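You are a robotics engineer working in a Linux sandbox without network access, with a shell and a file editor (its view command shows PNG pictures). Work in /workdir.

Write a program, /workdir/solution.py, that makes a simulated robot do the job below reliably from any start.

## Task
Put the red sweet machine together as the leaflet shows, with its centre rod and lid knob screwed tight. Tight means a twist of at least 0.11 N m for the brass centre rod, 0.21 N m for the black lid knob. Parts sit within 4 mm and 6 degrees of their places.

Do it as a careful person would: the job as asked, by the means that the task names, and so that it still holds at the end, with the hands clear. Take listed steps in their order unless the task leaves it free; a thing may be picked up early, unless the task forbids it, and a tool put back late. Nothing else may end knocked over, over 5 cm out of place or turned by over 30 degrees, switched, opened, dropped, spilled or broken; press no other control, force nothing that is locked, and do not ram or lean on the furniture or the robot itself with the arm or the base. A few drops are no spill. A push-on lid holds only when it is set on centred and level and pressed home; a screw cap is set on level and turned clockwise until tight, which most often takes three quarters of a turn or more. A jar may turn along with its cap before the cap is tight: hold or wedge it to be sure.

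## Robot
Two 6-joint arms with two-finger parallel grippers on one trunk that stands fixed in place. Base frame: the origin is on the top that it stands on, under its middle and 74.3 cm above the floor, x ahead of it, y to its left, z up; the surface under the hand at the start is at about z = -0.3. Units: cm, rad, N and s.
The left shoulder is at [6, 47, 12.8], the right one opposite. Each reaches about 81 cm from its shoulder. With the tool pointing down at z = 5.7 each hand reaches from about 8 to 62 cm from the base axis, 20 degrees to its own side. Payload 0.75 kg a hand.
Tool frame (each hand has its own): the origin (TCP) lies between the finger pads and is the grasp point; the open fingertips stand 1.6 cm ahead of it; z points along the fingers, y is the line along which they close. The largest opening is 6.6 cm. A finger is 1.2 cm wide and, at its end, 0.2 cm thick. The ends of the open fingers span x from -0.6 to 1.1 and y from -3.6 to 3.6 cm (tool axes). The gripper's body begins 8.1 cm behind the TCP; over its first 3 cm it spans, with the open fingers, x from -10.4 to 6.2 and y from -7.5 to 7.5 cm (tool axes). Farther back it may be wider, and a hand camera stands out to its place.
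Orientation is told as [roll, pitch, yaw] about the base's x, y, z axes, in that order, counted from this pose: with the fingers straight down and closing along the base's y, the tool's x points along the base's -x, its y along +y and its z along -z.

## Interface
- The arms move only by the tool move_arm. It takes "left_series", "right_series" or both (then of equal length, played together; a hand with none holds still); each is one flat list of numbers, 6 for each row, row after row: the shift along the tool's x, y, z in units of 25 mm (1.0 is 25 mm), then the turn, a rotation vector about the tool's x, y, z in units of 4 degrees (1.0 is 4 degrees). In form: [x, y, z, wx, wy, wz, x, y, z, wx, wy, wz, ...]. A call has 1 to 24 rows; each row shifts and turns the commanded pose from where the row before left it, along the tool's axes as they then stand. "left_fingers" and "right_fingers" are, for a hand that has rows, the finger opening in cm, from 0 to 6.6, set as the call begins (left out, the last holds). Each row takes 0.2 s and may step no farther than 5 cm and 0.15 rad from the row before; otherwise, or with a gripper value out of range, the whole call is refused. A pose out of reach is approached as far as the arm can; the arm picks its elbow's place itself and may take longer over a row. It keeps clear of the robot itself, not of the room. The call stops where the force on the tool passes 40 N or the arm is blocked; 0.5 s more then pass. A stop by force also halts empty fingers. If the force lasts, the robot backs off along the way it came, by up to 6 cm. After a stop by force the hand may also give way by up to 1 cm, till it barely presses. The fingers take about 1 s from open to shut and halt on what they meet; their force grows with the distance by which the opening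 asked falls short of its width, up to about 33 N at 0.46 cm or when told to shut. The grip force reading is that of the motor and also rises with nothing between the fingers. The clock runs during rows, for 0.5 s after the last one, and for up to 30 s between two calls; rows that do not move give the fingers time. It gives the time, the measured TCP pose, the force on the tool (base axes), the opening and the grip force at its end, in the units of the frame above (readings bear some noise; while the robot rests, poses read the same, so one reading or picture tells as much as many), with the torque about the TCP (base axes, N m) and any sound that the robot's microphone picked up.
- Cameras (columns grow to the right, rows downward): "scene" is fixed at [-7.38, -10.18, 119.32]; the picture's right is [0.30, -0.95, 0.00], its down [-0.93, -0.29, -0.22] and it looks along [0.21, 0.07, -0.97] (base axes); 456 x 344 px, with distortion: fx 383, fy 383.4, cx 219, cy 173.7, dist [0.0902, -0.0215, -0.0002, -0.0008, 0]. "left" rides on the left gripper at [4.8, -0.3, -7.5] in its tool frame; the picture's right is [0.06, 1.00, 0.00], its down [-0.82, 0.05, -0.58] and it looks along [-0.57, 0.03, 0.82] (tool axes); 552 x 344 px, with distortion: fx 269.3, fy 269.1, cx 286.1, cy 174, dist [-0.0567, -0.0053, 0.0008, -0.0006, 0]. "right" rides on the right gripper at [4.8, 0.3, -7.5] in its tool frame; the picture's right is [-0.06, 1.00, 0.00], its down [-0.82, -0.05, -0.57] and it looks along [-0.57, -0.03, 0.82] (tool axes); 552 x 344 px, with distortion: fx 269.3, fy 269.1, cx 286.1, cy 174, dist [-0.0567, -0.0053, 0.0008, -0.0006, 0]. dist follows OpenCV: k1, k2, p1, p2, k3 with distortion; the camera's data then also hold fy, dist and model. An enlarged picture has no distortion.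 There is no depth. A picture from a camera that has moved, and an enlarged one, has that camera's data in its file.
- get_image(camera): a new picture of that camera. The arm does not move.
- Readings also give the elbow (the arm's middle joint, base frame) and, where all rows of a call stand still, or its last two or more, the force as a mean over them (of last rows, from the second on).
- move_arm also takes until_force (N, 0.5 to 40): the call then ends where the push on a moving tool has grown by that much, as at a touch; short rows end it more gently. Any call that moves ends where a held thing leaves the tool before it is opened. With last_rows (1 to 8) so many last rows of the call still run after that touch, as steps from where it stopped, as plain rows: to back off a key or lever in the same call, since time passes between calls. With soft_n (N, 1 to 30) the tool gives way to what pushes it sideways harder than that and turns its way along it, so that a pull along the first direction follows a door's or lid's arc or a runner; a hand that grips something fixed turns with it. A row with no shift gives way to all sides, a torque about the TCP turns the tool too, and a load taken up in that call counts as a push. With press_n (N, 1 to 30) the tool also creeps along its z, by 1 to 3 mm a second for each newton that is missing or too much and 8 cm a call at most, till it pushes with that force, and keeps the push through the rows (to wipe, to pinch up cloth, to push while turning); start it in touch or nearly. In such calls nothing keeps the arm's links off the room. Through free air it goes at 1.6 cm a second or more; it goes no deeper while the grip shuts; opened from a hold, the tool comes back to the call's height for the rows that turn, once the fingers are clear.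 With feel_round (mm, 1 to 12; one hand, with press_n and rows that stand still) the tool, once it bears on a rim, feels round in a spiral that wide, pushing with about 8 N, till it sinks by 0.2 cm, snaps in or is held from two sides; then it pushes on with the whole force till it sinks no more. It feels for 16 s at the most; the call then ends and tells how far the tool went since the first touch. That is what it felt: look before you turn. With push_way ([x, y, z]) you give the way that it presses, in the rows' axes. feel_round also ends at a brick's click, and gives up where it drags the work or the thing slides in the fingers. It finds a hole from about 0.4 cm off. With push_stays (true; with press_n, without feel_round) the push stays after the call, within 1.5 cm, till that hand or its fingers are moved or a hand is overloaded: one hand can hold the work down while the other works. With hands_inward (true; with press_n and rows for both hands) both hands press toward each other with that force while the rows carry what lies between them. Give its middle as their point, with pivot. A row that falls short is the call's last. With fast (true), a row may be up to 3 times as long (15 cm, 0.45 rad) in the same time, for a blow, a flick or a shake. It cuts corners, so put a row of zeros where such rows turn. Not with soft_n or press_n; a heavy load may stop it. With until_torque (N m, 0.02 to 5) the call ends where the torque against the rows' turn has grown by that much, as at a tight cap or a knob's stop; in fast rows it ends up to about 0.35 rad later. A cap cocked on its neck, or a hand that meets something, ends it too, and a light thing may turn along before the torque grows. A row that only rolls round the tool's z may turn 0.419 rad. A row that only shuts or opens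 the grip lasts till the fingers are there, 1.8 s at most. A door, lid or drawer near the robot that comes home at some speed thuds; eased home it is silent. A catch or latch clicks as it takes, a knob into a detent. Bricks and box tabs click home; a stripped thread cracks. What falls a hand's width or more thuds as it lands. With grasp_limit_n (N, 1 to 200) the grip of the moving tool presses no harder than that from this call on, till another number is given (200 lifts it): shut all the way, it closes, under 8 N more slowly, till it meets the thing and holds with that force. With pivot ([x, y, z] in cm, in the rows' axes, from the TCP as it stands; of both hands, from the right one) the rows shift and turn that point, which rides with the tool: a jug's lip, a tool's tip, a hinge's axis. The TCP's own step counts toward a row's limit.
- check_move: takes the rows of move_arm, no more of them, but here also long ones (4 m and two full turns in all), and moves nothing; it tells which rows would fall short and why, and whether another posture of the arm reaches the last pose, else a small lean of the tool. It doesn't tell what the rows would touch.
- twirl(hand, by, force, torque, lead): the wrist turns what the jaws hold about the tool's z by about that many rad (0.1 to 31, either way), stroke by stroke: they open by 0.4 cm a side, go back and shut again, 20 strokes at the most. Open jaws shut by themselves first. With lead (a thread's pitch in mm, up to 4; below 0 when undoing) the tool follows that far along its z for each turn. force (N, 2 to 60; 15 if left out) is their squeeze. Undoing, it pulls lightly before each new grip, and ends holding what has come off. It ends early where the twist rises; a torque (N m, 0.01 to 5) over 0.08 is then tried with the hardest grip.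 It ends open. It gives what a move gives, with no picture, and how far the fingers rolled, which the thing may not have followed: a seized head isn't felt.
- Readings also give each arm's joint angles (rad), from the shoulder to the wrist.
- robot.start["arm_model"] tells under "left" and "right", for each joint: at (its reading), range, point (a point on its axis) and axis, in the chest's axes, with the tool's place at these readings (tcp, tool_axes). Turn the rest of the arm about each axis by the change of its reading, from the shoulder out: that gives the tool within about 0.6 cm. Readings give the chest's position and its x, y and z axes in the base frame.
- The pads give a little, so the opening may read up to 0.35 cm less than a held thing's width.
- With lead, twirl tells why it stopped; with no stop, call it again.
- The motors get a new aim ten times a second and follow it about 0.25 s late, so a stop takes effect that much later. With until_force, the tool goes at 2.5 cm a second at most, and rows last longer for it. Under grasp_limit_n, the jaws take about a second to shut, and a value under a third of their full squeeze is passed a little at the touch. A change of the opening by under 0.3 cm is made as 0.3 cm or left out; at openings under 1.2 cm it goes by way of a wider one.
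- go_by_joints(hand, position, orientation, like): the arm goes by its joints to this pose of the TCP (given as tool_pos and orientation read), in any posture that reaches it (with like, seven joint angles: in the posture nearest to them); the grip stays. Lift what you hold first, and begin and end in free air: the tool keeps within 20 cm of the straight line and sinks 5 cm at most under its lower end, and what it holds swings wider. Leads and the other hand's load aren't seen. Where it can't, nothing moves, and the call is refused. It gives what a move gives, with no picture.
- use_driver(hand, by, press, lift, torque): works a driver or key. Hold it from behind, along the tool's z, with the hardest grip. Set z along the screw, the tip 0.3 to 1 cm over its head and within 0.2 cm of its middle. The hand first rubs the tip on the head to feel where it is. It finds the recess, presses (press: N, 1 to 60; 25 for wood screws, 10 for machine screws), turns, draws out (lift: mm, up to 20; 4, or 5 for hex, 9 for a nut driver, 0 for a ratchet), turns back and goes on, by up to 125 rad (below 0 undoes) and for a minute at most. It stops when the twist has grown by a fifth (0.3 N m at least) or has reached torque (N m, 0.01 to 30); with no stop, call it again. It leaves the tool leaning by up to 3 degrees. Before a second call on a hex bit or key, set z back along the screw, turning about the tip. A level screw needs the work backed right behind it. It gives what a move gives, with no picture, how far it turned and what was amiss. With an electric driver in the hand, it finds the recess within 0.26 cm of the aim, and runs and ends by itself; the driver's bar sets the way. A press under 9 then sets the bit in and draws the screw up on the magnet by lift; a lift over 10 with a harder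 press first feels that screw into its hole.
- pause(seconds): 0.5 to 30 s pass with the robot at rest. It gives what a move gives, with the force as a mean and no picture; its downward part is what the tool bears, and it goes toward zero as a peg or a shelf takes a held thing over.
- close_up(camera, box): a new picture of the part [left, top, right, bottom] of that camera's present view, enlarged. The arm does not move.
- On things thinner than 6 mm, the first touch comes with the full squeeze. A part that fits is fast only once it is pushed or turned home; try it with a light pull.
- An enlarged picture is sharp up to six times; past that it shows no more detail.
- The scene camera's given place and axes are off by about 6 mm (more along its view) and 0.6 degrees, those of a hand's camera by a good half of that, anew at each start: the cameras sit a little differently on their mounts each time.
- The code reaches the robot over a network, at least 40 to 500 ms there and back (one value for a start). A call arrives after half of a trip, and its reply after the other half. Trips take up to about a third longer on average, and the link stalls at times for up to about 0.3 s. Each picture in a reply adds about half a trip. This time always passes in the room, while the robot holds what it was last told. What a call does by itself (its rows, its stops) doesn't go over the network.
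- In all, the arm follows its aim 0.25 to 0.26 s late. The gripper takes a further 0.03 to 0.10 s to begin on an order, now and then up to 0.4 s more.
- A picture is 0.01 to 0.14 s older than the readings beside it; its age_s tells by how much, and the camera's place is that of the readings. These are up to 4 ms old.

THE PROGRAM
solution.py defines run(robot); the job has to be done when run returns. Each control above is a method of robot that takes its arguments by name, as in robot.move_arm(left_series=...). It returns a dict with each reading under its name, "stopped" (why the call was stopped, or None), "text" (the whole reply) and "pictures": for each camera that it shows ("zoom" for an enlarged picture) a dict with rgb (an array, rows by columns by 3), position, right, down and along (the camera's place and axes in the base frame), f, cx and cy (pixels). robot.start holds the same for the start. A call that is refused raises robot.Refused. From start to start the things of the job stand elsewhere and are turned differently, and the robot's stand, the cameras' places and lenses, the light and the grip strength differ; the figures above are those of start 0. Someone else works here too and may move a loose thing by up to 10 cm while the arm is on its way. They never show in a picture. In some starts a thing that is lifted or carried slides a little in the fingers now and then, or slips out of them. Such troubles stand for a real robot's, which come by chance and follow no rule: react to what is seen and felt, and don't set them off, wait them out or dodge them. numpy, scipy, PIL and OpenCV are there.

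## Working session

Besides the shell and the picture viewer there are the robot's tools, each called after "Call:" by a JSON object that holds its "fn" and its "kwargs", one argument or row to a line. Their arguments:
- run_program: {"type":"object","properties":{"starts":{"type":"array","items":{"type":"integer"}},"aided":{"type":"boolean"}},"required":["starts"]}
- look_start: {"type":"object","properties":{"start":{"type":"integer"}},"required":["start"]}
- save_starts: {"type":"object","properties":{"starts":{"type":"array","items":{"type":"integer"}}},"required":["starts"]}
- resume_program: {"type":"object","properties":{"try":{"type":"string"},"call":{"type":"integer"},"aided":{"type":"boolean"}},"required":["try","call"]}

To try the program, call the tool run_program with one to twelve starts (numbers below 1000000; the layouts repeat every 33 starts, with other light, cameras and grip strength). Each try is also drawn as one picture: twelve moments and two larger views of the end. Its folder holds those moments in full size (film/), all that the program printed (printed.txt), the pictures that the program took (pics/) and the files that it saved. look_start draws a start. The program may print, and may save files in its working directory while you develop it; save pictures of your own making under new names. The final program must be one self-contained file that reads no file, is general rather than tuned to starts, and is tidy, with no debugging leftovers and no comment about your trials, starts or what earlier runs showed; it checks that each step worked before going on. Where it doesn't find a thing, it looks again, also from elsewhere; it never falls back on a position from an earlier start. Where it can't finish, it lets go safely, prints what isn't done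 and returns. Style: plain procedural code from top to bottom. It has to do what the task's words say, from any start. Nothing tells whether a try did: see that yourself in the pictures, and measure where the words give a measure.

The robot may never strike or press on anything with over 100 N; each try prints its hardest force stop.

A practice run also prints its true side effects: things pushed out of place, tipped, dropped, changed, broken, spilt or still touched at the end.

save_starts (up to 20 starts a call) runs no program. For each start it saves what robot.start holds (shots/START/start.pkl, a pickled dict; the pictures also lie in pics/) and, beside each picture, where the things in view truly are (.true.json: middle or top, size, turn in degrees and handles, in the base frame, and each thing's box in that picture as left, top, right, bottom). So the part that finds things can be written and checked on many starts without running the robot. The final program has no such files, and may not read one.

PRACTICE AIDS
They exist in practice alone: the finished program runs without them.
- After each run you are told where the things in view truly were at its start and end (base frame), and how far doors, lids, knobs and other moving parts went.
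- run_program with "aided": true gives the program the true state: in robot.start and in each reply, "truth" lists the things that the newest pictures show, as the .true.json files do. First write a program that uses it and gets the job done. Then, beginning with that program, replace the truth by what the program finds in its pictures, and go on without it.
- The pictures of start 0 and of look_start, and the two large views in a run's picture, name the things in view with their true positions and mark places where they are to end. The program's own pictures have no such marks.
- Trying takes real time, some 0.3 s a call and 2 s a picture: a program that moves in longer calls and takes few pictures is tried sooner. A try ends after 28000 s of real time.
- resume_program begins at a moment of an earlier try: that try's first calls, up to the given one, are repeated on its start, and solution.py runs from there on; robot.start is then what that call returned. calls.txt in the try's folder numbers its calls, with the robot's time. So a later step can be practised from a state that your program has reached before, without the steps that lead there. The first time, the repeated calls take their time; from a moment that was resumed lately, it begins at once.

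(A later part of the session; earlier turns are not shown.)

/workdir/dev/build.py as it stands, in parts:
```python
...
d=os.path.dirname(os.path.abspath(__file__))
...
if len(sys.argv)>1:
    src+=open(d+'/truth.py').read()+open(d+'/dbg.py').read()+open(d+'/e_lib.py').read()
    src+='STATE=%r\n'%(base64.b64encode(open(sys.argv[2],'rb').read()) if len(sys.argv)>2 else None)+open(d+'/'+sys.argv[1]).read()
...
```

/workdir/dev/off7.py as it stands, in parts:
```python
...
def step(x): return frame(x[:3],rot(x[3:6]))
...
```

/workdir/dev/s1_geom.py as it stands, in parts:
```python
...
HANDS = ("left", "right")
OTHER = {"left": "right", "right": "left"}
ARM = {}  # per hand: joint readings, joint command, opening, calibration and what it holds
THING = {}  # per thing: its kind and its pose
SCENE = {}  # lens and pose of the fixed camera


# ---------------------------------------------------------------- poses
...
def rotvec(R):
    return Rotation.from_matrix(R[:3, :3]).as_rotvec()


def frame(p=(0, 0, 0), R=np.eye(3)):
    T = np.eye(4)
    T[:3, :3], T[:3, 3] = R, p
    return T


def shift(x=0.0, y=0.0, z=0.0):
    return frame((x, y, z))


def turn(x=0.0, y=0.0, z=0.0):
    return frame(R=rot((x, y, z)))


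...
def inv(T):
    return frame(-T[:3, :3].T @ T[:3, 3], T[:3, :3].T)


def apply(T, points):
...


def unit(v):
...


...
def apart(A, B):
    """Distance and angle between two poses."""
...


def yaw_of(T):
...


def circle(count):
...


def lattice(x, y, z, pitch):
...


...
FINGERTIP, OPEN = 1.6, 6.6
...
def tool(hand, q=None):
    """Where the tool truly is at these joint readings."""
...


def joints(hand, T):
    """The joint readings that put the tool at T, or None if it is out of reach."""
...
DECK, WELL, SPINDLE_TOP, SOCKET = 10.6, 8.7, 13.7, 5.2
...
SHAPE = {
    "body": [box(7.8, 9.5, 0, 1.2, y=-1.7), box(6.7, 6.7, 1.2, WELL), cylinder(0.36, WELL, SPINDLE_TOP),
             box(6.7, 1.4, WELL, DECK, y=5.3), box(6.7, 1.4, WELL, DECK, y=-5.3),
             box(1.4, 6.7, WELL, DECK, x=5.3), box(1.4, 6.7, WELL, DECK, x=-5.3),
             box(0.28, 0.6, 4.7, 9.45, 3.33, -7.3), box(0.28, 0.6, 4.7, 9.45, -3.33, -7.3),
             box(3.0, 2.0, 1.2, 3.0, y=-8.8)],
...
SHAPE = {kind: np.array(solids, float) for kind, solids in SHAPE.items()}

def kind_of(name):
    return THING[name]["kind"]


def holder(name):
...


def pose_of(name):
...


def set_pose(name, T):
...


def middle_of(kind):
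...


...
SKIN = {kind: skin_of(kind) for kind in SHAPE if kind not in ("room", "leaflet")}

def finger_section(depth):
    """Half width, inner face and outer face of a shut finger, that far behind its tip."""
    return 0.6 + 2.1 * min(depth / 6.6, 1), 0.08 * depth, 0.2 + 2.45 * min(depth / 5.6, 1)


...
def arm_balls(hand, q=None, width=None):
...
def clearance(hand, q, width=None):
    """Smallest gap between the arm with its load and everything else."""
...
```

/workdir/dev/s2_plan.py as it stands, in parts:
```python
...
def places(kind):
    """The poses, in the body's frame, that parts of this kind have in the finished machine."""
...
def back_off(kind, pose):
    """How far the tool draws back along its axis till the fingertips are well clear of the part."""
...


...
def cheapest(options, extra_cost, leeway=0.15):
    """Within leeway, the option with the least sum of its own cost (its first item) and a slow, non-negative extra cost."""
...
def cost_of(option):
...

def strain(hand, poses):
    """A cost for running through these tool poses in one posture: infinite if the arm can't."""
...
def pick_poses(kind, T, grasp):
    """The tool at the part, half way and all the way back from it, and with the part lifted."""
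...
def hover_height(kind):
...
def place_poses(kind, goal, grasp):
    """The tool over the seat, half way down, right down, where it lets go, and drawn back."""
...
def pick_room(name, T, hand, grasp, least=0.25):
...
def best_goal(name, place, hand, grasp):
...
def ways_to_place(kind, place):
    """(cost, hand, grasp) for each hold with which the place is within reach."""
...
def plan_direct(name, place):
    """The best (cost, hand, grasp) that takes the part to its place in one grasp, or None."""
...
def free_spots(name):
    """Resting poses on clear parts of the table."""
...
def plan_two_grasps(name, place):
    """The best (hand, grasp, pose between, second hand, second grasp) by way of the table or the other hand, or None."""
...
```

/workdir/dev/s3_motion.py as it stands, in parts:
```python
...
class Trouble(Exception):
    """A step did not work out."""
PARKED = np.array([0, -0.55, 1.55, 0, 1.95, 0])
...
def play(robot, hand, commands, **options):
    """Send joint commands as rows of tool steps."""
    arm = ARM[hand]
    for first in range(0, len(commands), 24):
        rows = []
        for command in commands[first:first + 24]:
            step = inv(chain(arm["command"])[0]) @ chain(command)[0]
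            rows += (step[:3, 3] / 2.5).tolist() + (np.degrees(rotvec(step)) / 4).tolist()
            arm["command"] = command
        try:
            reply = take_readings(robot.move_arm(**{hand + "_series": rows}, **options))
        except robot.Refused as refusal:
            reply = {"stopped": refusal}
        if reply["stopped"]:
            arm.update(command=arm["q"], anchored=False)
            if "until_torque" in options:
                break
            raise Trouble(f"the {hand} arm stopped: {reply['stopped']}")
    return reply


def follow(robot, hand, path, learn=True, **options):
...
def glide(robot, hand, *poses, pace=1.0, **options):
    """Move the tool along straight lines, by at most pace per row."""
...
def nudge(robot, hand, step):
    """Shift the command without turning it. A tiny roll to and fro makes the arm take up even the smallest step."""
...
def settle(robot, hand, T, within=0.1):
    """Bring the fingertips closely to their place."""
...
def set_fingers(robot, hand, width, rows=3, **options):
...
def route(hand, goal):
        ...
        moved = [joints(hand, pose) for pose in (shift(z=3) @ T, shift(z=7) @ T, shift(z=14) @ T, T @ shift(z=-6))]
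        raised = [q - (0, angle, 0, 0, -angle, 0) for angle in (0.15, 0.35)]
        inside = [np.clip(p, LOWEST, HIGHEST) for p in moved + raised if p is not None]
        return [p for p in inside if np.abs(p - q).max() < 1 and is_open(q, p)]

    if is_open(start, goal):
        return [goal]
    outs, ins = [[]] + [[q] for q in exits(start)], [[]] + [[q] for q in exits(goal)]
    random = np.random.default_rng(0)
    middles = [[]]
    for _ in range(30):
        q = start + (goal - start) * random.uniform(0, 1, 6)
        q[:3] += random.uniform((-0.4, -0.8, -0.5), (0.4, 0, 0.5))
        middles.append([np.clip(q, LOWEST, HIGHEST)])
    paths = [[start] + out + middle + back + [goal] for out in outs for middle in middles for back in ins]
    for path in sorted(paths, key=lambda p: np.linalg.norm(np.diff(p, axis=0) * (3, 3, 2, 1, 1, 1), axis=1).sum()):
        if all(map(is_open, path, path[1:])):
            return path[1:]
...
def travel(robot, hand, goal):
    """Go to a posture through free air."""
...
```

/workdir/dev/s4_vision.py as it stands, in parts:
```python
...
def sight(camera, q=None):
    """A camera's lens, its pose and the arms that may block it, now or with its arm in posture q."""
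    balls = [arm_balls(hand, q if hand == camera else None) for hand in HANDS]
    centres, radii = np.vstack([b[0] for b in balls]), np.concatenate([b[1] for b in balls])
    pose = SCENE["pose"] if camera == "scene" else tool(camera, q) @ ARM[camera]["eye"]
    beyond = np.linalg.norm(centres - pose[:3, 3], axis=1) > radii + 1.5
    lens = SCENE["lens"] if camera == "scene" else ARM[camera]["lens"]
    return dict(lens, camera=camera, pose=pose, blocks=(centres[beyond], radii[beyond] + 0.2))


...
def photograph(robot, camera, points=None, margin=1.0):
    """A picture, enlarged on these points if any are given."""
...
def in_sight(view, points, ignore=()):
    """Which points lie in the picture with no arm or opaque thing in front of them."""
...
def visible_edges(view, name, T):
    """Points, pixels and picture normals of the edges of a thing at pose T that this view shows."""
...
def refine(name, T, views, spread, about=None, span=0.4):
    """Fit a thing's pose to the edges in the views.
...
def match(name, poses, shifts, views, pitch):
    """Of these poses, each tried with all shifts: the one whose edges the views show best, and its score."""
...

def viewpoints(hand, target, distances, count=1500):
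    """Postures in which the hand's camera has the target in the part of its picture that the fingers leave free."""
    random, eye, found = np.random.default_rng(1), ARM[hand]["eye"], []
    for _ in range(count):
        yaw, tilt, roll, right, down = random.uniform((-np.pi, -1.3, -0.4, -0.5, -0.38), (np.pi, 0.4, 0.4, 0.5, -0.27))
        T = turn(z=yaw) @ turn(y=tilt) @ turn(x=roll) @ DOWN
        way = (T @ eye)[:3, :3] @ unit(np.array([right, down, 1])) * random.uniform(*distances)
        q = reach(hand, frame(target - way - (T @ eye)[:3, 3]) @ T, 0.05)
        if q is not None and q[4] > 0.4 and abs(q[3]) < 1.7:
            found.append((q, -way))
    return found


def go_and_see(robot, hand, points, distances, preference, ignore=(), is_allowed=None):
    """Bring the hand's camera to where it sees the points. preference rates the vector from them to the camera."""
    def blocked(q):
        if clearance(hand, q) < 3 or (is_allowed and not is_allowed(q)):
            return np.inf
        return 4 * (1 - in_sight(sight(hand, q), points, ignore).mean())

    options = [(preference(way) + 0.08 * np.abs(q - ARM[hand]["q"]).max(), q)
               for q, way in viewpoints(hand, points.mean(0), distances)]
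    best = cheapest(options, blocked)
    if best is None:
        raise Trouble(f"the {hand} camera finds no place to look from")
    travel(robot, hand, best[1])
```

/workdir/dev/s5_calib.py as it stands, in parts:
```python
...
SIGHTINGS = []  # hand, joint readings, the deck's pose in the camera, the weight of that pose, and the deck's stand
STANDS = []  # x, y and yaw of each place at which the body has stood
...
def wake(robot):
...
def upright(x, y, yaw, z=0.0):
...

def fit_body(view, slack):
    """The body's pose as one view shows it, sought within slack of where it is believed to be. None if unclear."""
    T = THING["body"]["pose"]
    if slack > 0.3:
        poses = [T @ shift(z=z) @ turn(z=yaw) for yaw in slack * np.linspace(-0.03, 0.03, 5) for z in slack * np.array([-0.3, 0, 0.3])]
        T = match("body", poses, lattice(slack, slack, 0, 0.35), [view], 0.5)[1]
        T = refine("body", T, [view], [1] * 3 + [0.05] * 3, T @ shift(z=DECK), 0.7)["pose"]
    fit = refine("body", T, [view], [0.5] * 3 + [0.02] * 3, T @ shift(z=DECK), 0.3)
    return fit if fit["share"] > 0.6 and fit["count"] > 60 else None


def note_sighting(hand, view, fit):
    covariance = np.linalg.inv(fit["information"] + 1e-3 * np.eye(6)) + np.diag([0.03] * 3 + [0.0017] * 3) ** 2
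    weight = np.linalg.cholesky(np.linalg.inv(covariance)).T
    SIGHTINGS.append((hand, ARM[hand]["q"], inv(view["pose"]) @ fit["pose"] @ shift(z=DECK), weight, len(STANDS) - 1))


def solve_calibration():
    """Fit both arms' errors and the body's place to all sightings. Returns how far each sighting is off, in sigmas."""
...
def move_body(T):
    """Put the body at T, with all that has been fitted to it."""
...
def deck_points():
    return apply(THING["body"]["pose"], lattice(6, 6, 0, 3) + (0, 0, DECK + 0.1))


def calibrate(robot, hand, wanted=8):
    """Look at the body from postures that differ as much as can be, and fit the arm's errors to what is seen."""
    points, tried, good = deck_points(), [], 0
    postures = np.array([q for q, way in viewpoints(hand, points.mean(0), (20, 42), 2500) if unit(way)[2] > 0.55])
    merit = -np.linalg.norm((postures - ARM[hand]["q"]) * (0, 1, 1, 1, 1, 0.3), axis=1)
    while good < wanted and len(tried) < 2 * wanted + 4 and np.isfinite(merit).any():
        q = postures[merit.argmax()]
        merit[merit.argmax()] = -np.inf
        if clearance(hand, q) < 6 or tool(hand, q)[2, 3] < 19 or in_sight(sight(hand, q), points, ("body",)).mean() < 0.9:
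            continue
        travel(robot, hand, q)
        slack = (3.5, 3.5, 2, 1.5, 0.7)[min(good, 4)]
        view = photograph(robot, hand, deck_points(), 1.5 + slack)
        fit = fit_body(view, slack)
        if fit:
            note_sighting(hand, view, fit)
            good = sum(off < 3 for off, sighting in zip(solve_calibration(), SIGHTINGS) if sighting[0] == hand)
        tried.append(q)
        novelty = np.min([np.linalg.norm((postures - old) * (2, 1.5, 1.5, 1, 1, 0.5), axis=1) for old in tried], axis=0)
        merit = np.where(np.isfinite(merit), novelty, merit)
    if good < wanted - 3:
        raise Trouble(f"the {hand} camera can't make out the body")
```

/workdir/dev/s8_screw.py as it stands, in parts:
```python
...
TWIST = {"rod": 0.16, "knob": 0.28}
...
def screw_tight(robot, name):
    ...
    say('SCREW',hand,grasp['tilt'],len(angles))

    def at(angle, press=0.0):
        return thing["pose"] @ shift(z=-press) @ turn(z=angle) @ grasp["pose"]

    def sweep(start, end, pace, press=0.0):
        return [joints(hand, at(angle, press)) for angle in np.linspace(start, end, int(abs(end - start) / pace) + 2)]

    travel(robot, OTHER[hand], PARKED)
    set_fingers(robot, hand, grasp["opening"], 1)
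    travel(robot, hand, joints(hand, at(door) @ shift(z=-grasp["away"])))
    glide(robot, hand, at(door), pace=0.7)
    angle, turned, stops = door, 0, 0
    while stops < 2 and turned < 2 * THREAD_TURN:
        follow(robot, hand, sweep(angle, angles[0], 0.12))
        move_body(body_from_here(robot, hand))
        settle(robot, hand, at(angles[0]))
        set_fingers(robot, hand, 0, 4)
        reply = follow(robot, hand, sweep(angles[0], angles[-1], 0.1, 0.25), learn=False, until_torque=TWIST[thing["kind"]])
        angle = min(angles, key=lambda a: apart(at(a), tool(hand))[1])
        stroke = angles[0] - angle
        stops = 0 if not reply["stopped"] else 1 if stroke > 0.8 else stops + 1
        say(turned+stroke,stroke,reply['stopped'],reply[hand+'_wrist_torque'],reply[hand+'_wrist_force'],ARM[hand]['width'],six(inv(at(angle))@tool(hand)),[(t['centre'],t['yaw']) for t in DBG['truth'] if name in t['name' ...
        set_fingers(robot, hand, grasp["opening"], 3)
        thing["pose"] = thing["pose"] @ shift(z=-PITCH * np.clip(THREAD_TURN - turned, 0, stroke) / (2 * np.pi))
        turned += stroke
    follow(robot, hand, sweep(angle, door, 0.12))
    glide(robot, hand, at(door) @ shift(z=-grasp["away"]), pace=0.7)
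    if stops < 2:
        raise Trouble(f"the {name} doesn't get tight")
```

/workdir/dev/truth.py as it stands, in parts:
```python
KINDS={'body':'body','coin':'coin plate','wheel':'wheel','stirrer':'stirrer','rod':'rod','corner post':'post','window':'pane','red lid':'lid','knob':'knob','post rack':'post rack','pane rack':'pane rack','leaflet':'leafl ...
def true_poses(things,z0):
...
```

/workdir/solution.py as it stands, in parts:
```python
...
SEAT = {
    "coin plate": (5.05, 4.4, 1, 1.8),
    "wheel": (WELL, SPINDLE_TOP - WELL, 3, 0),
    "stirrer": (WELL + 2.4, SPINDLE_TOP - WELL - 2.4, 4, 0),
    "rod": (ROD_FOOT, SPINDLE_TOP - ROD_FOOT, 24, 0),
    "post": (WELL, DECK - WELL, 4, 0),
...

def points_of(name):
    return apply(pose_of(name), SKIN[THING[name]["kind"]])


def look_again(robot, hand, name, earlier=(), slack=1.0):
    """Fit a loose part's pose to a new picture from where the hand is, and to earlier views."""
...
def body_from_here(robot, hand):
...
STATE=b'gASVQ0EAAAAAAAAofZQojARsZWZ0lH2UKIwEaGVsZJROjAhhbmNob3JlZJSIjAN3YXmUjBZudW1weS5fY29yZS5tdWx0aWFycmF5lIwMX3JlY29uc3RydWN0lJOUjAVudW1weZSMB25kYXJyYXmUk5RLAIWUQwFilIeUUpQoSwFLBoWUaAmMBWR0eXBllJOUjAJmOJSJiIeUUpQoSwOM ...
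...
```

```bash
cd /workdir/dev && cat > s7_job.py <<'E'
# ---------------------------------------------------------------- measuring parts closely

def fit_resting(name, views, slack):
    lean = 0.04 if kind_of(name) in ("post", "pane", "coin plate") else 0.004
    T = match(name, [pose_of(name)], lattice(slack, slack, 0, 0.15), views, 0.25)[1]
    return refine(name, T, views, (0.5, 0.5, 0.1, lean, lean, 0.1), span=0.3)


def fit_held(name, views):
    """Fit a held part where it should be and where it may have slid to. The second has to fit clearly better."""
    T, pads = pose_of(name), tool(holder(name)) @ shift(z=1)
    swung = [pads @ turn(y=angle) @ inv(pads) @ T for angle in np.linspace(-0.3, 0.3, 25)]
    slid = match(name, swung, lattice(1.2, 0.2, 1.2, 0.2) @ pads[:3, :3].T, views, 0.25)[1]
    first, second = (refine(name, start, views, (0.2, 0.15, 0.2, 0.02, 0.04, 0.02), pads, 0.25) for start in (T, slid))
    return second if second["share"] > first["share"] + 0.06 and second["count"] > first["count"] else first


def look_again(robot, hand, name, earlier):
    """Fit a part's pose to earlier views and a new one. The new one counts most: it shares the errors of the hand."""
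    view = photograph(robot, hand, points_of(name), 1.2 if earlier else 1.8)
    views = earlier + [view]
    fit = fit_held(name, views) if holder(name) else fit_resting(name, views, 0.3 if earlier else 1.0)
    fit = refine(name, fit["pose"], [view], (0.15, 0.15, 0.05, 0.004, 0.004, 0.01), span=0.25)
    if fit["share"] < 0.5 and not holder(name):
        THING[name]["lost"] = True
        raise Trouble(f"the {name} isn't where it was")
    set_pose(name, fit["pose"])
    return views


def views_around(robot, hand, name, count, known=()):
    """Pictures of a part at the machine, from sides that differ from each other and from the known ones."""
    points = np.vstack([points_of(name)[::len(SKIN[kind_of(name)]) // 30 + 1], deck_points()])
    views, sides = [], list(known)

    def preference(way):
        return 2 * abs(unit(way)[2] - 0.65) + np.linalg.norm(way) / 30 + sum(2.5 * max(0, unit(way) @ side - 0.4) for side in sides)

    for _ in range(count):
        go_and_see(robot, hand, points, (20, 38), preference, (name, "body"))
        views.append(machine_view(robot, hand, name))
        sides.append(unit(sight(hand)["pose"][:3, 3] - points.mean(0)))
    if not any(views):
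        THING["body"]["lost"] = True
        raise Trouble("the machine isn't where it was")
    return [view for view in views if view]


def measure_hold(robot, hand):
    """Measure the held part against the machine, so that the hand's own errors drop out."""
    arm = ARM[hand]
    name = arm["held"]
    views = views_around(robot, OTHER[hand], name, 2)
    travel(robot, OTHER[hand], PARKED)
    own = machine_view(robot, hand, name, follow_it=False)
    fit = fit_held(name, views + [own] * bool(own))
    if fit["share"] < 0.4:
        raise Trouble(f"the {name} can't be made out in the fingers")
    set_pose(name, fit["pose"])
    distance, angle = apart(inv(arm["grip"]), arm["grasp"]["pose"])
    if distance > 0.6 or angle > 0.09:
        arm["grasp"] = dict(arm["grasp"], pose=inv(arm["grip"]), away=back_off(kind_of(name), inv(arm["grip"])))
        raise Trouble(f"the {name} has slid in the fingers")


# ---------------------------------------------------------------- taking and leaving parts

def grips(hand, grasp):
    return max(grasp["width"] - 0.45, 0.1) < ARM[hand]["width"] < grasp["width"] + 0.35


def release(robot, hand):
    arm = ARM[hand]
    set_pose(arm["held"], pose_of(arm["held"]))
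    arm["held"] = None
    set_fingers(robot, hand, arm["grasp"]["width"] + 0.8, 5)
    glide(robot, hand, tool(hand) @ shift(z=1.2 - arm["grasp"]["away"]), pace=0.7)


def pick(robot, hand, name, grasp):
    """Take a part from where it rests, or from the other hand."""
    arm, giver = ARM[hand], holder(name)
    before = pick_poses(kind_of(name), pose_of(name), grasp)[2]
    last_side = unit((before @ arm["eye"])[:3, 3] - points_of(name).mean(0))
    go_and_see(robot, hand, points_of(name), (16, 26), lambda way: abs(unit(way) @ last_side - 0.6), (name,))
    views = look_again(robot, hand, name, [])
    set_fingers(robot, hand, max(grasp["opening"], 4.5), 1)
    travel(robot, hand, joints(hand, pick_poses(kind_of(name), pose_of(name), grasp)[2]))
    look_again(robot, hand, name, views)
    set_fingers(robot, hand, grasp["opening"], 1)
    at, _, before, lifted = pick_poses(kind_of(name), pose_of(name), grasp)
    glide(robot, hand, at @ shift(z=-0.5), pace=0.7)
    glide(robot, hand, at, pace=0.2)
    settle(robot, hand, at)
    set_fingers(robot, hand, 0, 6)
    if not grips(hand, grasp):
        set_fingers(robot, hand, grasp["opening"], 5)
        glide(robot, hand, before, pace=0.7)
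        raise Trouble(f"the fingers missed the {name}")
    off = inv(tool(hand)) @ at
    if giver:
        release(robot, giver)
    arm.update(held=name, grasp=grasp, grip=shift(off[0, 3], 0, off[2, 3]) @ turn(y=rotvec(off)[1]) @ inv(grasp["pose"]))
    if giver:
        park(robot, giver)
    else:
        glide(robot, hand, lifted, pace=0.5)


def lower(robot, hand, aim, floor, step, steer_above=np.inf):
    """Lower the held part till it is floor above the aim, or till it stalls. Returns how high above the aim it then is.

    While it is higher than steer_above, it is kept over the aim.
    """
    def offset():
        return pose_of(ARM[hand]["held"])[:3, 3] - aim[:3, 3]

    stall = 0
    while offset()[2] > floor and stall < 0.65:
        before = offset()
        drop = min(step, before[2] - floor + 0.15)
        nudge(robot, hand, np.r_[-0.6 * before[:2] * (before[2] > steer_above), -drop])
        stall = max(0, stall + drop - 2 * (before - offset())[2])
    return offset()[2]


def set_down(robot, hand, spot):
    arm = ARM[hand]
    travel(robot, hand, joints(hand, shift(z=3) @ spot @ inv(arm["grip"])))
    glide(robot, hand, shift(z=0.8) @ spot @ inv(arm["grip"]), pace=0.4)
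    lower(robot, hand, spot, -1.5, 0.25)
    nudge(robot, hand, (0, 0, 0.5))
    release(robot, hand)
    park(robot, hand)


# ---------------------------------------------------------------- fitting parts to the machine

PECKS = [(0, 0), (0, 0), (0, 0.12), (0, -0.12), (0.12, 0), (-0.12, 0)]


def insert(robot, hand, goal):
    """Lower the held part into its seat. Where it meets the rim, lift it and try again a little to one side."""
    arm = ARM[hand]
    name = arm["held"]
    _, entry, _, short = SEAT[kind_of(name)]
    for peck in PECKS:
        aim = THING["body"]["pose"] @ goal @ shift(*peck)
        glide(robot, hand, shift(z=entry + 1.2) @ aim @ inv(arm["grip"]), pace=0.4)
        glide(robot, hand, shift(z=entry + 0.8) @ aim @ inv(arm["grip"]), pace=0.2)
        if lower(robot, hand, aim, entry - 0.8, 0.2, entry) < max(entry - 0.55, 0.3):
            if entry < 1 or (lower(robot, hand, aim, short + 0.8, 0.6) < short + 1
                             and lower(robot, hand, aim, short or -0.5, 0.3) < short + 0.4):
                nudge(robot, hand, (0, 0, 0.5 * (short == 0)))
                return
    glide(robot, hand, shift(z=hover_height(kind_of(name))) @ aim @ inv(arm["grip"]), pace=0.4)
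    raise Trouble(f"the {name} doesn't go into its seat")


def inspect(robot, hand, name, goal):
    """Check from two sides that a part sits in its place."""
    views = views_around(robot, hand, name, 2)
    place = THING["body"]["pose"] @ goal
    fit = refine(name, place, views, (0.2, 0.2, 0.3, 0.02, 0.02, 0.05), place, 0.3)
    distance, angle = apart(fit["pose"], place)
    if fit["share"] < 0.4 or distance > 0.35:
        THING[name]["lost"] = True
        raise Trouble(f"the {name} isn't in its place")
    THING[name].update(pose=fit["pose"], fitted=True)


def advance(robot, kind, place):
    """Bring a part of this kind one grasp nearer to the place. Returns whether it is there."""
    names = [name for name, thing in THING.items() if thing["kind"] == kind and not thing.get("fitted")]
    names = [name for name in names if holder(name)] or names
    direct, name = min(((plan_direct(name, place), name) for name in names), key=lambda pair: cost_of(pair[0]))
    plan = direct and direct[1:]
    while not plan and names:
        name = names.pop()
        plan = plan_two_grasps(name, place)
    if not plan:
        raise Trouble(f"no grasp brings a {kind} to its place")
    hand, grasp = plan[:2]
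    park(robot, OTHER[hand])
    if not holder(name):
        pick(robot, hand, name, grasp)
    if direct:
        goal = best_goal(name, place, hand, grasp)[1]
        travel(robot, hand, joints(hand, place_poses(kind, goal, grasp)[0]))
        measure_hold(robot, hand)
        insert(robot, hand, goal)
        release(robot, hand)
        inspect(robot, hand, name, goal)
    elif kind in HANDED_OVER:
        travel(robot, hand, joints(hand, plan[2] @ grasp["pose"]))
        pick(robot, plan[3], name, plan[4])
    else:
        set_down(robot, hand, plan[2])
    return bool(direct)


E
cat > s9_main.py <<'E'
# ---------------------------------------------------------------- the job

def get_clear(robot, hand):
    """Draw the hand out of a tight spot: upward with a part, backward without."""
    arm, T = ARM[hand], tool(hand)
    for distance in range(14):
        pose = shift(z=distance) @ T if arm["held"] else T @ shift(z=-distance)
        q = joints(hand, pose)
        if q is None:
            break
        if clearance(hand, q) > 0.8:
            glide(robot, hand, pose, pace=0.5)
            break
    park(robot, hand)


def persist(robot, step, *details):
    """Repeat a step till it is done. After a mishap, get the hands clear and look for what has gone astray."""
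    mishap = None
    for _ in range(10):
        try:
            if mishap:
                for hand in HANDS:
                    get_clear(robot, hand)
                find_lost_things(robot)
                mishap = None
            if step(robot, *details):
                return
        except Trouble as trouble:
            print("Trying again:", trouble)
            mishap = trouble
    raise mishap or Trouble("a part gets no nearer to its place")


def let_go(robot):
    for hand, arm in ARM.items():
        try:
            get_clear(robot, hand)
            name = arm["held"]
            if name:
                best = cheapest([(strain(hand, pick_poses(kind_of(name), spot, arm["grasp"])), spot) for spot in free_spots(name)],
                                lambda spot: pick_room(name, spot, hand, arm["grasp"]))
                if best:
                    set_down(robot, hand, best[1])
        except Trouble as trouble:
            print(f"The {hand} hand isn't clear:", trouble)


def run(robot):
    wake(robot)
    to_do = list(SEAT)
    try:
        get_bearings(robot)
        while to_do:
            kind = to_do[0]
            for place in sorted(places(kind), key=lambda place: -min(map(cost_of, ways_to_place(kind, place)), default=0)):
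                persist(robot, advance, kind, place)
            if kind in TWIST:
                persist(robot, screw_tight, kind)
            to_do.pop(0)
        print("The sweet machine is assembled.")
    except Trouble as trouble:
        print(f"Stopped because {trouble}. Not done: {', '.join(to_do)}.")
    let_go(robot)
E
cat > s6_find.py <<'E'
# ---------------------------------------------------------------- finding things on the table

TABLE = lattice(30, 54, 0, 3) + (26, -4, 1)


def survey(robot, spots, count, seed):
    """Pictures from high above, count from each hand, that show these spots from several sides."""
    random, views = np.random.default_rng(seed), []
    need = np.ones(len(spots))

    def shown(view):
        way = view["pose"][:3, 3] - spots
        return in_sight(view, spots) * np.clip((70 - np.linalg.norm(way, axis=1)) / 30, 0, 1) * (unit(way)[:, 2] > 0.5)

    def gain(option):
        eye = option[1]["pose"][:3, 3]
        return option[2] @ need * min([1] + [np.linalg.norm(eye - view["pose"][:3, 3]) / 18 for view in views])

    for hand in HANDS:
        postures = [q for spot in random.choice(spots, 40) for q, way in viewpoints(hand, spot, (32, 48), 60, random)
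                    if unit(way)[2] > 0.6 and tool(hand, q)[2, 3] > 22 and clearance(hand, q) > 5]
        options = [(q, view, shown(view)) for q in postures for view in [sight(hand, q)]]
        for _ in range(count if options else 0):
            travel(robot, hand, max(options, key=gain)[0])
            views.append(photograph(robot, hand, spots, 2))
            need *= 1 - 0.65 * shown(views[-1])
        park(robot, hand)
    return views


E
python3 - <<'E'
s=open('s3_motion.py').read()
s=s.replace('''            arm.update(command=arm["q"], anchored=False)
            if "until_torque" in options:
                break
''','''            arm.update(command=arm["q"], anchored=False)
            if "until_torque" in options:
                break
            if arm["held"] and "left the tool" in str(reply["stopped"]):
                THING[arm["held"]].update(pose=pose_of(arm["held"]), lost=True)
                arm["held"] = None
''')
s+='''def park(robot, hand):
    travel(robot, hand, PARKED)
    if not ARM[hand]["held"] and ARM[hand]["width"] < OPEN - 0.4:
        set_fingers(robot, hand, OPEN, 1)


'''
open('s3_motion.py','w').write(s)

s=open('s4_vision.py').read()
s=s.replace('''def viewpoints(hand, target, distances, count=1500):''','''def viewpoints(hand, target, distances, count=1500):''')
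s=s.replace('''    random, eye, found = np.random.default_rng(1), ARM[hand]["eye"], []
    for _ in range(count):
        yaw, tilt, roll, right, down = random.uniform((-np.pi, -1.3, -0.4, -0.5, -0.38), (np.pi, 0.4, 0.4, 0.5, -0.27))''','''    eye, found = ARM[hand]["eye"], []
    for _ in range(count):
        yaw, tilt, roll, right, down = DICE.uniform((-np.pi, -1.3, -0.4, -0.5, -0.38), (np.pi, 0.4, 0.4, 0.5, -0.1))''')
s=s.replace('''def go_and_see(robot, hand, points, distances, preference, ignore=(), is_allowed=None):''','''def go_and_see(robot, hand, points, distances, preference, ignore=()):''')
s=s.replace('''        if clearance(hand, q) < 3 or (is_allowed and not is_allowed(q)):''','''        if clearance(hand, q, OPEN) < 3:''')
s=s.replace('''    travel(robot, hand, best[1])
''','''    travel(robot, hand, best[1])
    if ARM[hand]["width"] < OPEN - 0.4:
        set_fingers(robot, hand, OPEN, 1)
''')
s=s.replace('''    balls = [arm_balls(hand, q if hand == camera else None) for hand in HANDS]''','''    balls = [arm_balls(hand, q, OPEN) if hand == camera and q is not None else arm_balls(hand) for hand in HANDS]''')
s=s.replace('THING[name]["kind"]','kind_of(name)')
open('s4_vision.py','w').write(s)

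s=open('s6_find.py').read()
s=s.replace('def survey(robot, spots, count, seed)','def survey(robot, spots, count)').replace('''    random, views = np.random.default_rng(seed), []
    need = np.ones(len(spots))''','''    views, need = [], np.ones(len(spots))''').replace('random.choice','DICE.choice').replace(', 60, random)',', 60)')
open('s6_find.py','w').write(s)
s=open('s3_motion.py').read()
s=s.replace('''    random = np.random.default_rng(0)
''','').replace('random.uniform','DICE.uniform')
open('s3_motion.py','w').write(s)
s=open('s1_geom.py').read()
s=s.replace('''SCENE = {}  # lens and pose of the fixed camera
''','''SCENE = {}  # lens and pose of the fixed camera
DICE = np.random.default_rng(0)  # draws viewpoints and detours
''')
s=s.replace('''def finger_section(depth):''','''def points_of(name):
    return apply(pose_of(name), SKIN[kind_of(name)])


def finger_section(depth):''')
open('s1_geom.py','w').write(s)

s=open('s5_calib.py').read()
a=s.index('def fit_body'); b=s.index('def note_sighting')
s=s[:a]+'''def landmark():
    """The part by which the machine is made out, and the height of its flat top."""
    return ("lid", 1.2) if THING.get("lid", {}).get("fitted") else ("body", DECK)


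def fit_machine(view, slack, swing):
    """The landmark's pose as one view shows it, sought within slack and swing of where it should be. None if unclear."""
    name, top = landmark()
    T = pose_of(name)
    if slack:
        poses = [T @ shift(z=z) @ turn(z=yaw) for yaw, z, _ in lattice(swing, 0.05 * (slack > 2), 0, 0.05) * (1, 20, 0)]
        T = match(name, poses, lattice(slack, slack, 0, 0.35), [view], 0.5)[1]
        T = refine(name, T, [view], [1] * 3 + [0.05] * 3, T @ shift(z=top), 0.7)["pose"]
    fit = refine(name, T, [view], [0.5] * 3 + [0.02] * 3 if slack else (0.2, 0.2, 0.1, 0.003, 0.003, 0.01), T @ shift(z=top), 0.33)
    return fit if fit["share"] > 0.6 and fit["count"] > 40 else None


'''+s[b:]
s=s.replace('''    return apply(THING["body"]["pose"], lattice(6, 6, 0, 3) + (0, 0, DECK + 0.1))
''','''    name, top = landmark()
    return apply(pose_of(name), lattice(6, 6, 0, 3) + (0, 0, top + 0.1))


def machine_view(robot, hand, name, follow_it=True):
    """An enlarged picture of a part, its camera placed by what that camera sees of the machine. None if that is unclear.

    Where the machine is seen to have been pushed aside, its pose follows.
    """
    mark, top = landmark()
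    wide = photograph(robot, hand, points_of(mark), 1.5)
    fit = fit_machine(wide, 0, 0)
    if follow_it and (not fit or fit["share"] < 0.8):
        fit = max(fit, fit_machine(wide, 2, 0.35), key=lambda fit: fit["share"] if fit else 0)
    if not fit:
        return None
    seen = fit["pose"] @ shift(z=top)
    distance, angle = apart(seen, pose_of(mark) @ shift(z=top))
    if follow_it and (distance > 0.3 or angle > 0.02):
        old = pose_of(mark)
        move_body(upright(*seen[:2, 3], yaw_of(seen)) @ inv(upright(*old[:2, 3], yaw_of(old))) @ pose_of("body"))
    view = wide if name == mark else photograph(robot, hand, points_of(name), 2)
    return dict(view, pose=pose_of(mark) @ inv(fit["pose"]) @ view["pose"])
''')
s=s.replace('fit = fit_body(view, slack)','fit = fit_machine(view, slack, 0.03 * slack)')
open('s5_calib.py','w').write(s)

s=open('s8_screw.py').read()
import re
s=re.sub(r' *say\(.*\n','',s)
s=s.replace('        move_body(body_from_here(robot, hand))\n','        machine_view(robot, hand, landmark()[0])\n')
s=s.replace('''        raise Trouble(f"the {name} doesn't get tight")
''','''        raise Trouble(f"the {name} doesn't get tight")
    return True
''').replace('travel(robot, OTHER[hand], PARKED)','park(robot, OTHER[hand])').replace('THING[name]["kind"]','kind_of(name)')
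open('s8_screw.py','w').write(s)
E
cat > dbg.py <<'E'

# ======== dev only
import pickle,base64,time,traceback,builtins,os
np.set_printoptions(suppress=True,linewidth=200)
DBG=dict(calls=0,n=0,truth=[],save=True,seen={},t0=time.time(),fits=[])
LOG=open('log.txt','w')
class Spy:
    def __init__(s,r): s.r=r; s.start=r.start; s.Refused=r.Refused; s.note(r.start)
    def note(s,rep):
        if rep.get('truth') and rep.get('pictures'):
            DBG['truth']=rep['truth']
            for t in rep['truth']:
                DBG['seen'][t['name'],tuple(np.round(np.array(t['centre'])/2)) if ('corner' in t['name'] or 'window' in t['name']) else 0]=t
                if 'body' in t['name']: DBG['B']=true_poses([t],0)['body'][0]
    def __getattr__(s,k):
        def f(**a):
            DBG['calls']+=1; rep=getattr(s.r,k)(**a); DBG['last']=rep; s.note(rep)
            if rep.get('stopped') and 'until_torque' not in a: say('STOP',rep['stopped'])
            for l in rep['text'].splitlines():
                if 'sound' in l.lower() or 'heard' in l.lower(): say('SOUND',l)
            return rep
        return f
def say(*a): builtins.print('[%d]'%DBG['calls'],*[np.round(x,2) if isinstance(x,(np.ndarray,float,tuple)) else x for x in a],flush=True,file=LOG)
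def print(*a): say('PRINT',*a); builtins.print('[%d]'%DBG['calls'],*a)
def six(T): return '(%.2f %.2f %.2f|%.1f %.1f %.1f)'%(*T[:3,3],*np.degrees(rotvec(T)))
def checkpoint(label):
    pickle.dump((ARM,THING,SCENE,SIGHTINGS,STANDS,DBG['calls']),open('state_%d.pkl'%DBG['calls'],'wb')); say('CHECKPOINT',label,'t=%d real=%d'%(DBG['last']['time'],time.time()-DBG['t0']))
def restore():
    a,t,s,si,st,c=pickle.loads(base64.b64decode(STATE)); ARM.update(a); THING.update(t); SCENE.update(s); SIGHTINGS[:]=si; STANDS[:]=st; DBG['calls']=c
def overlay(view,items,label,k=2):
    im=cv2.resize(np.clip(view['tone']*1.05,0,255).astype(np.uint8)[...,::-1],None,fx=k,fy=k,interpolation=cv2.INTER_CUBIC).copy()
    for name,T,col in items:
        for p in visible_edges(view,name,T)[1]: cv2.circle(im,tuple(int(v) for v in ((p+.5)*k-.5)*8),10,col,-1,cv2.LINE_AA,3)
    DBG['n']+=1; cv2.imwrite('o%04d_%03d_%s.jpg'%(DBG['calls'],DBG['n'],label.replace(' ','')),im)
def slim(views): return [dict({k:v for k,v in w.items() if isinstance(k,str) and k!='tone'}) for w in views]
def dump(label,name,views):
    pickle.dump((name,slim(views),ARM,THING,SCENE,list(DBG['seen'].values()) if label=='survey' else DBG['truth'],DBG.get('B')),open('d%04d_%s.pkl'%(DBG['calls'],label),'wb'))
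def true_now(name):
    """true pose of the thing of this kind nearest to the belief, in my world via the body"""
    Ts=[pose_of('body')@inv(DBG['B'])@T for T in true_poses(DBG['truth'],0).get(kind_of(name),[])] if 'B' in DBG else []
    return min(Ts,key=lambda T:apart(T,pose_of(name))[0],default=None)
def versus(name):
    if 'B' not in DBG: return ''
    k=kind_of(name); key=[s for s,v in KINDS.items() if v==k][0]
    mine=apply(inv(pose_of('body'))@pose_of(name),(0,-1.31,2.75) if k=='coin plate' else middle_of(k))
    c=[(apply(inv(DBG['B']),t['centre']),t) for t in DBG['truth'] if key in t['name']]
    if not c: return 'no truth'
    p,t=min(c,key=lambda c:np.linalg.norm(c[0]-mine))
    return 'TRUE %s yaw %d tilt %s  err %s'%(p.round(2),(t['yaw']-np.degrees(yaw_of(DBG['B']))+180)%360-180,t['tilt'],(mine-p).round(2))
def wrap(fn):
    old=globals()[fn.__name__[1:]]; globals()[fn.__name__[1:]]=lambda *a,**k: fn(old,*a,**k)
@wrap
def _make_view(old,camera,picture): return dict(old(camera,picture),rgb=cv2.imencode('.jpg',picture['rgb'],[1,97,cv2.IMWRITE_JPEG_SAMPLING_FACTOR,cv2.IMWRITE_JPEG_SAMPLING_FACTOR_444])[1])
@wrap
def _refine(old,name,T,views,spread,about=None,span=0.4):
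    f=old(name,T,views,spread,about,span); DBG['fit']=(name,T,f,views); DBG['fits'].append('%s:%.2f/%d'%(name[:2],f['share'],f['count'])); return f
def fits(): s=' '.join(DBG['fits'][-9:]); DBG['fits']=[]; return s
def show(name,before,views,label):
    for v in views: overlay(v,[(name,before,(0,0,255)),(name,pose_of(name),(0,255,0))],label+name)
@wrap
def _fit_held(old,name,views): dump('held',name,views); return old(name,views)
@wrap
def _fit_resting(old,name,views,slack): dump('rest',name,views); return old(name,views,slack)
def measured(label,name,call):
    T=pose_of(name); fits(); M=frame(middle_of(kind_of(name)))
    try: return call()
    finally:
        say(label,name,fits(),six(inv(T@M)@pose_of(name)@M),versus(name))
        if DBG['fit'][0]==name: show(name,T,DBG['fit'][3],label)
@wrap
def _look_again(old,robot,hand,name,earlier): return measured('look',name,lambda:old(robot,hand,name,earlier))
@wrap
def _measure_hold(old,robot,hand): return measured('hold',ARM[hand]['held'],lambda:old(robot,hand))
@wrap
def _inspect(old,robot,hand,name,goal):
    try: return measured('inspect',name,lambda:old(robot,hand,name,goal))
    finally: say('  off goal',six(inv(pose_of('body')@goal)@DBG['fit'][2]['pose'])); dump('insp',name,DBG['fit'][3])
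@wrap
def _pick(old,robot,hand,name,grasp): say('PICK',name,hand,'tilt',grasp['tilt'],apply(grasp['pose'],(0,0,1))); return old(robot,hand,name,grasp)
@wrap
def _grips(old,hand,grasp): say('  width',ARM[hand]['width']); return old(hand,grasp)
@wrap
def _settle(old,robot,hand,T,*a):
    old(robot,hand,T,*a)
    if not DBG.get('screwing'): say('  settled',six(inv(T)@tool(hand)))
@wrap
def _nudge(old,robot,hand,step):
    r=old(robot,hand,step)
    if 'aim' in DBG: o=apply(inv(DBG['aim']),pose_of(ARM[hand]['held'])[:3,3]); DBG['low'].append('(%d %d %.2f|%.0f)'%(o[0]*100,o[1]*100,o[2],r[hand+'_wrist_force'][2]))
    return r
@wrap
def _lower(old,robot,hand,aim,*a,**k):
    DBG.update(aim=aim,low=[])
    try: return old(robot,hand,aim,*a,**k)
    finally: del DBG['aim']; say('  low',''.join(DBG['low']))
@wrap
def _move_body(old,T):
    if DBG.get('ready'): say('BODY MOVED',six(inv(pose_of('body'))@T))
    old(T)
@wrap
def _follow(old,robot,hand,path,learn=True,**o):
    q=ARM[hand]['q']; r=old(robot,hand,path,learn,**o)
    if 'until_torque' in o: say('  stroke %.2f'%(ARM[hand]['q'][5]-q[5]),str(r['stopped'])[:70],r[hand+'_wrist_torque'],r[hand+'_wrist_force'],ARM[hand]['width'],[(t['centre'],t['yaw']) for t in DBG['truth'] if DBG['screwing'] in t['name'] or 'body' in t['name']])
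    return r
@wrap
def _plan_strokes(old,name): p=old(name); DBG['screwing']=name; say('SCREW',name,p[0],p[1]['tilt'],len(p[2])); return p
@wrap
def _persist(old,robot,*a): DBG.update(ready=True,screwing=None); old(robot,*a); checkpoint(a[1])
@wrap
def _run(old,robot):
    try: old(Spy(robot))
    except Exception: print(traceback.format_exc()[-900:])
E
cat > aided.py <<'E'
def from_truth(names):
    P={k:[pose_of('body')@inv(DBG['B'])@T for T in v] for k,v in true_poses(DBG['seen'].values(),0).items()}
    for n in names:
        k=kind_of(n); THING[n].update(pose=None)
        for T in P.get(k,[]):
            if all(t['pose'] is None or t['kind']!=k or apart(t['pose'],T)[0]>2.5 for t in THING.values()): THING[n].update(pose=T,lost=False); break
        else: say('no truth for',n)
def get_bearings(robot):
    th=robot.start['truth']; THING['body']=dict(kind='body',pose=true_poses(th,th[0]['foot_top_z'][0])['body'][0])
    THING['leaflet']=dict(kind='leaflet',pose=upright(57,0,-np.pi/2))
    B=THING['body']['pose']; STANDS.append(np.array([B[0,3],B[1,3],yaw_of(B)]))
    for h in HANDS: park(robot,h)
    views=[photograph(robot,'scene')]+[photograph(robot,'scene',lattice(15,18,6,3)+(x,y,6),1) for x in(11,41) for y in(-40,-4,32)]+[photograph(robot,'scene',points_of('body'),3)]
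    for h in HANDS: calibrate(robot,h); park(robot,h)
    say('calib',solve_calibration())
    views+=survey(robot,TABLE,5); dump('survey','all',views)
    for k in SHAPE:
        for i in range(4 if k in('post','pane') else k not in('body','room')): THING[k+(' %d'%(i+1))*(k in('post','pane'))]=dict(kind=k,pose=None)
    from_truth([n for n in THING if THING[n]['pose'] is None]); checkpoint('surveyed')
def find_lost_things(robot):
    for n in [n for n,t in THING.items() if t.get('lost')]:
        if n=='body': raise Exception('body lost')
        p=points_of(n).mean(0)*(1,1,0); THING[n]['pose']=None; DBG['seen']={}
        dump('survey',n,survey(robot,lattice(15,15,0,3)+p+(0,0,1),2)); from_truth([n])
        key=[s for s,v in KINDS.items() if v==kind_of(n)][0]; ts=[t for t in DBG['seen'].values() if key in t['name']]; say('LOST',n,p,ts)
        if THING[n]['pose'] is None or pose_of(n)[2,3]>2 or any(t['tilt']>50 for t in ts): raise Exception('cannot stub')
E
sed -i "s/+open(d+'\/e_lib.py').read()//" build.py && python3 build.py aided.py
python3 -c "
import sys; sys.path.insert(0,'..'); import solution; print('ok')"; rm -f log.txt
```

```text
ok
```

Call:
{"fn": "run_program", "kwargs": {
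  "starts": [7,23],
  "aided": true
}}

```text
start 7: the program ran to its end; ended at 7 s after 12 calls; force stops 0; side effects: none; picture: runs/027_start7/film.png
truly, at the start (base frame, cm): red sweet machine body middle [23.4, -8.4, 6.6], turned -87.0 degrees; grooved corner post middle [36.9, -29.7, 6.7], turned -92.0 degrees; grooved corner post middle [43.6, -29.9, 6.7], turned -92.0 degrees; grooved corner post middle [36.8, -36.7, 6.7], turned -92.0 degrees; grooved corner post middle [43.5, -36.9, 6.7], turned -92.0 degrees; yellow-edged window pane middle [17.3, 22.7, 5.8], turned -104.0 degrees; yellow-edged window pane middle [22.1, 21.5, 5.8], turned -104.0 degrees; yellow-edged window pane middle [27.4, 20.3, 5.8], turned -104.0 degrees; yellow-edged window pane middle [32.3, 19.1, 5.8], turned -104.0 degrees; coin plate middle [36.9, -7.0, 1.2], turned -84.0 degrees; white dispensing wheel middle [30.8, 7.1, 0.9], turned -90.0 degrees; blue stirrer middle [44.1, 6.8, 0.4], turned -161.0 degrees; square red lid middle [24.5, -49.9, 1.1], turned 76.0 degrees; brass centre rod middle [32.2, -23.2, 5.7], turned -60.0 degrees; black lid knob middle [3.6, -16.7, 0.6], turned -143.0 degrees; holed post rack middle [36.3, -33.2, 0.7], turned -92.0 degrees
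truly, at the end (base frame, cm): red sweet machine body middle [23.4, -8.4, 6.6], turned -87.0 degrees; grooved corner post middle [36.9, -29.7, 6.7], turned -92.0 degrees; grooved corner post middle [43.6, -29.9, 6.7], turned -92.0 degrees; grooved corner post middle [36.8, -36.7, 6.7], turned -92.0 degrees; grooved corner post middle [43.5, -36.9, 6.7], turned -92.0 degrees; yellow-edged window pane middle [17.3, 22.7, 5.8], turned -104.0 degrees; yellow-edged window pane middle [22.1, 21.5, 5.8], turned -104.0 degrees; yellow-edged window pane middle [27.4, 20.3, 5.8], turned -104.0 degrees; yellow-edged window pane middle [32.3, 19.1, 5.8], turned -104.0 degrees; coin plate middle [36.9, -7.0, 1.2], turned -84.0 degrees; white dispensing wheel middle [30.8, 7.1, 0.9], turned -90.0 degrees; blue stirrer middle [44.1, 6.8, 0.4], turned -161.0 degrees; square red lid middle [24.5, -49.9, 1.1], turned 76.0 degrees; brass centre rod middle [32.2, -23.2, 5.7], turned -60.0 degrees; black lid knob middle [3.6, -16.7, 0.6], turned -143.0 degrees; holed post rack middle [36.3, -33.2, 0.7], turned -92.0 degrees
[12] Traceback (most recent call last):
  File "solution.py", line 1648, in _run
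    try: old(Spy(robot))
         ~~~^^^^^^^^^^^^
  File "solution.py", line 1512, in run
    get_bearings(robot)
    ~~~~~~~~~~~~^^^^^^^
  File "solution.py", line 1664, in get_bearings
    for h in HANDS: calibrate(robot,h); park(robot,h)
                    ~~~~~~~~~^^^^^^^^^
  File "solution.py", line 1138, in calibrate
    postures = np.array([q for q, way in viewpoints(hand, points.mean(0), (20, 42), 2500) if unit(way)[2] > 0.55])
                                         ~~~~~~~~~~^^^^^^^^^^^^^^^^^^^^^^^^^^^^^^^^^^^^^^
  File "solution.py", line 1005, in viewpoints
    way = (T @ eye)[:3, :3] @ unit(np.array([right, down, 1])) * random.uniform(*distances)
                                                                 ^^^^^^
NameError: name 'random' is not defined. Did you forget to import 'random'?

start 23: the program ran to its end; ended at 17 s after 12 calls; force stops 0; side effects: none; picture: runs/027_start23/film.png
truly, at the start (base frame, cm): red sweet machine body middle [26.1, 2.4, 6.1], turned -96.0 degrees; grooved corner post middle [28.9, -19.9, 6.3], turned -79.0 degrees; grooved corner post middle [35.5, -18.7, 6.3], turned -79.0 degrees; grooved corner post middle [30.2, -26.8, 6.3], turned -79.0 degrees; grooved corner post middle [36.8, -25.6, 6.3], turned -79.0 degrees; yellow-edged window pane middle [26.6, 32.6, 5.3], turned -86.0 degrees; yellow-edged window pane middle [31.6, 32.9, 5.3], turned -86.0 degrees; yellow-edged window pane middle [37.0, 33.3, 5.3], turned -86.0 degrees; yellow-edged window pane middle [42.0, 33.6, 5.3], turned -86.0 degrees; coin plate middle [47.6, -19.1, 0.7], turned 117.0 degrees; white dispensing wheel middle [24.7, 17.2, 0.5], turned -98.0 degrees; blue stirrer middle [41.1, 20.1, 0.0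], turned -100.0 degrees; square red lid middle [40.8, -43.7, 0.7], turned 91.0 degrees; brass centre rod middle [39.7, -5.8, 5.3], turned -55.0 degrees; black lid knob middle [21.0, -11.3, 0.2], turned 36.0 degrees; holed post rack middle [29.0, -23.5, 0.3], turned -79.0 degrees
truly, at the end (base frame, cm): red sweet machine body middle [26.1, 2.4, 6.1], turned -96.0 degrees; grooved corner post middle [28.9, -19.9, 6.3], turned -79.0 degrees; grooved corner post middle [35.5, -18.7, 6.3], turned -79.0 degrees; grooved corner post middle [30.2, -26.8, 6.3], turned -79.0 degrees; grooved corner post middle [36.8, -25.6, 6.3], turned -79.0 degrees; yellow-edged window pane middle [26.6, 32.6, 5.3], turned -86.0 degrees; yellow-edged window pane middle [31.6, 32.9, 5.3], turned -86.0 degrees; yellow-edged window pane middle [37.0, 33.3, 5.3], turned -86.0 degrees; yellow-edged window pane middle [42.0, 33.6, 5.3], turned -86.0 degrees; coin plate middle [47.6, -19.1, 0.7], turned 117.0 degrees; white dispensing wheel middle [24.7, 17.2, 0.5], turned -98.0 degrees; blue stirrer middle [41.1, 20.1, 0.0], turned -100.0 degrees; square red lid middle [40.8, -43.7, 0.7], turned 91.0 degrees; brass centre rod middle [39.7, -5.8, 5.3], turned -55.0 degrees; black lid knob middle [21.0, -11.3, 0.2], turned 36.0 degrees; slotted pane rack middle [34.3, 33.1, 0.6], turned -86.0 degrees
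[12] Traceback (most recent call last):
  File "solution.py", line 1648, in _run
    try: old(Spy(robot))
         ~~~^^^^^^^^^^^^
  File "solution.py", line 1512, in run
    get_bearings(robot)
    ~~~~~~~~~~~~^^^^^^^
  File "solution.py", line 1664, in get_bearings
    for h in HANDS: calibrate(robot,h); park(robot,h)
                    ~~~~~~~~~^^^^^^^^^
  File "solution.py", line 1138, in calibrate
    postures = np.array([q for q, way in viewpoints(hand, points.mean(0), (20, 42), 2500) if unit(way)[2] > 0.55])
                                         ~~~~~~~~~~^^^^^^^^^^^^^^^^^^^^^^^^^^^^^^^^^^^^^^
  File "solution.py", line 1005, in viewpoints
    way = (T @ eye)[:3, :3] @ unit(np.array([right, down, 1])) * random.uniform(*distances)
                                                                 ^^^^^^
NameError: name 'random' is not defined. Did you forget to import 'random'?
```

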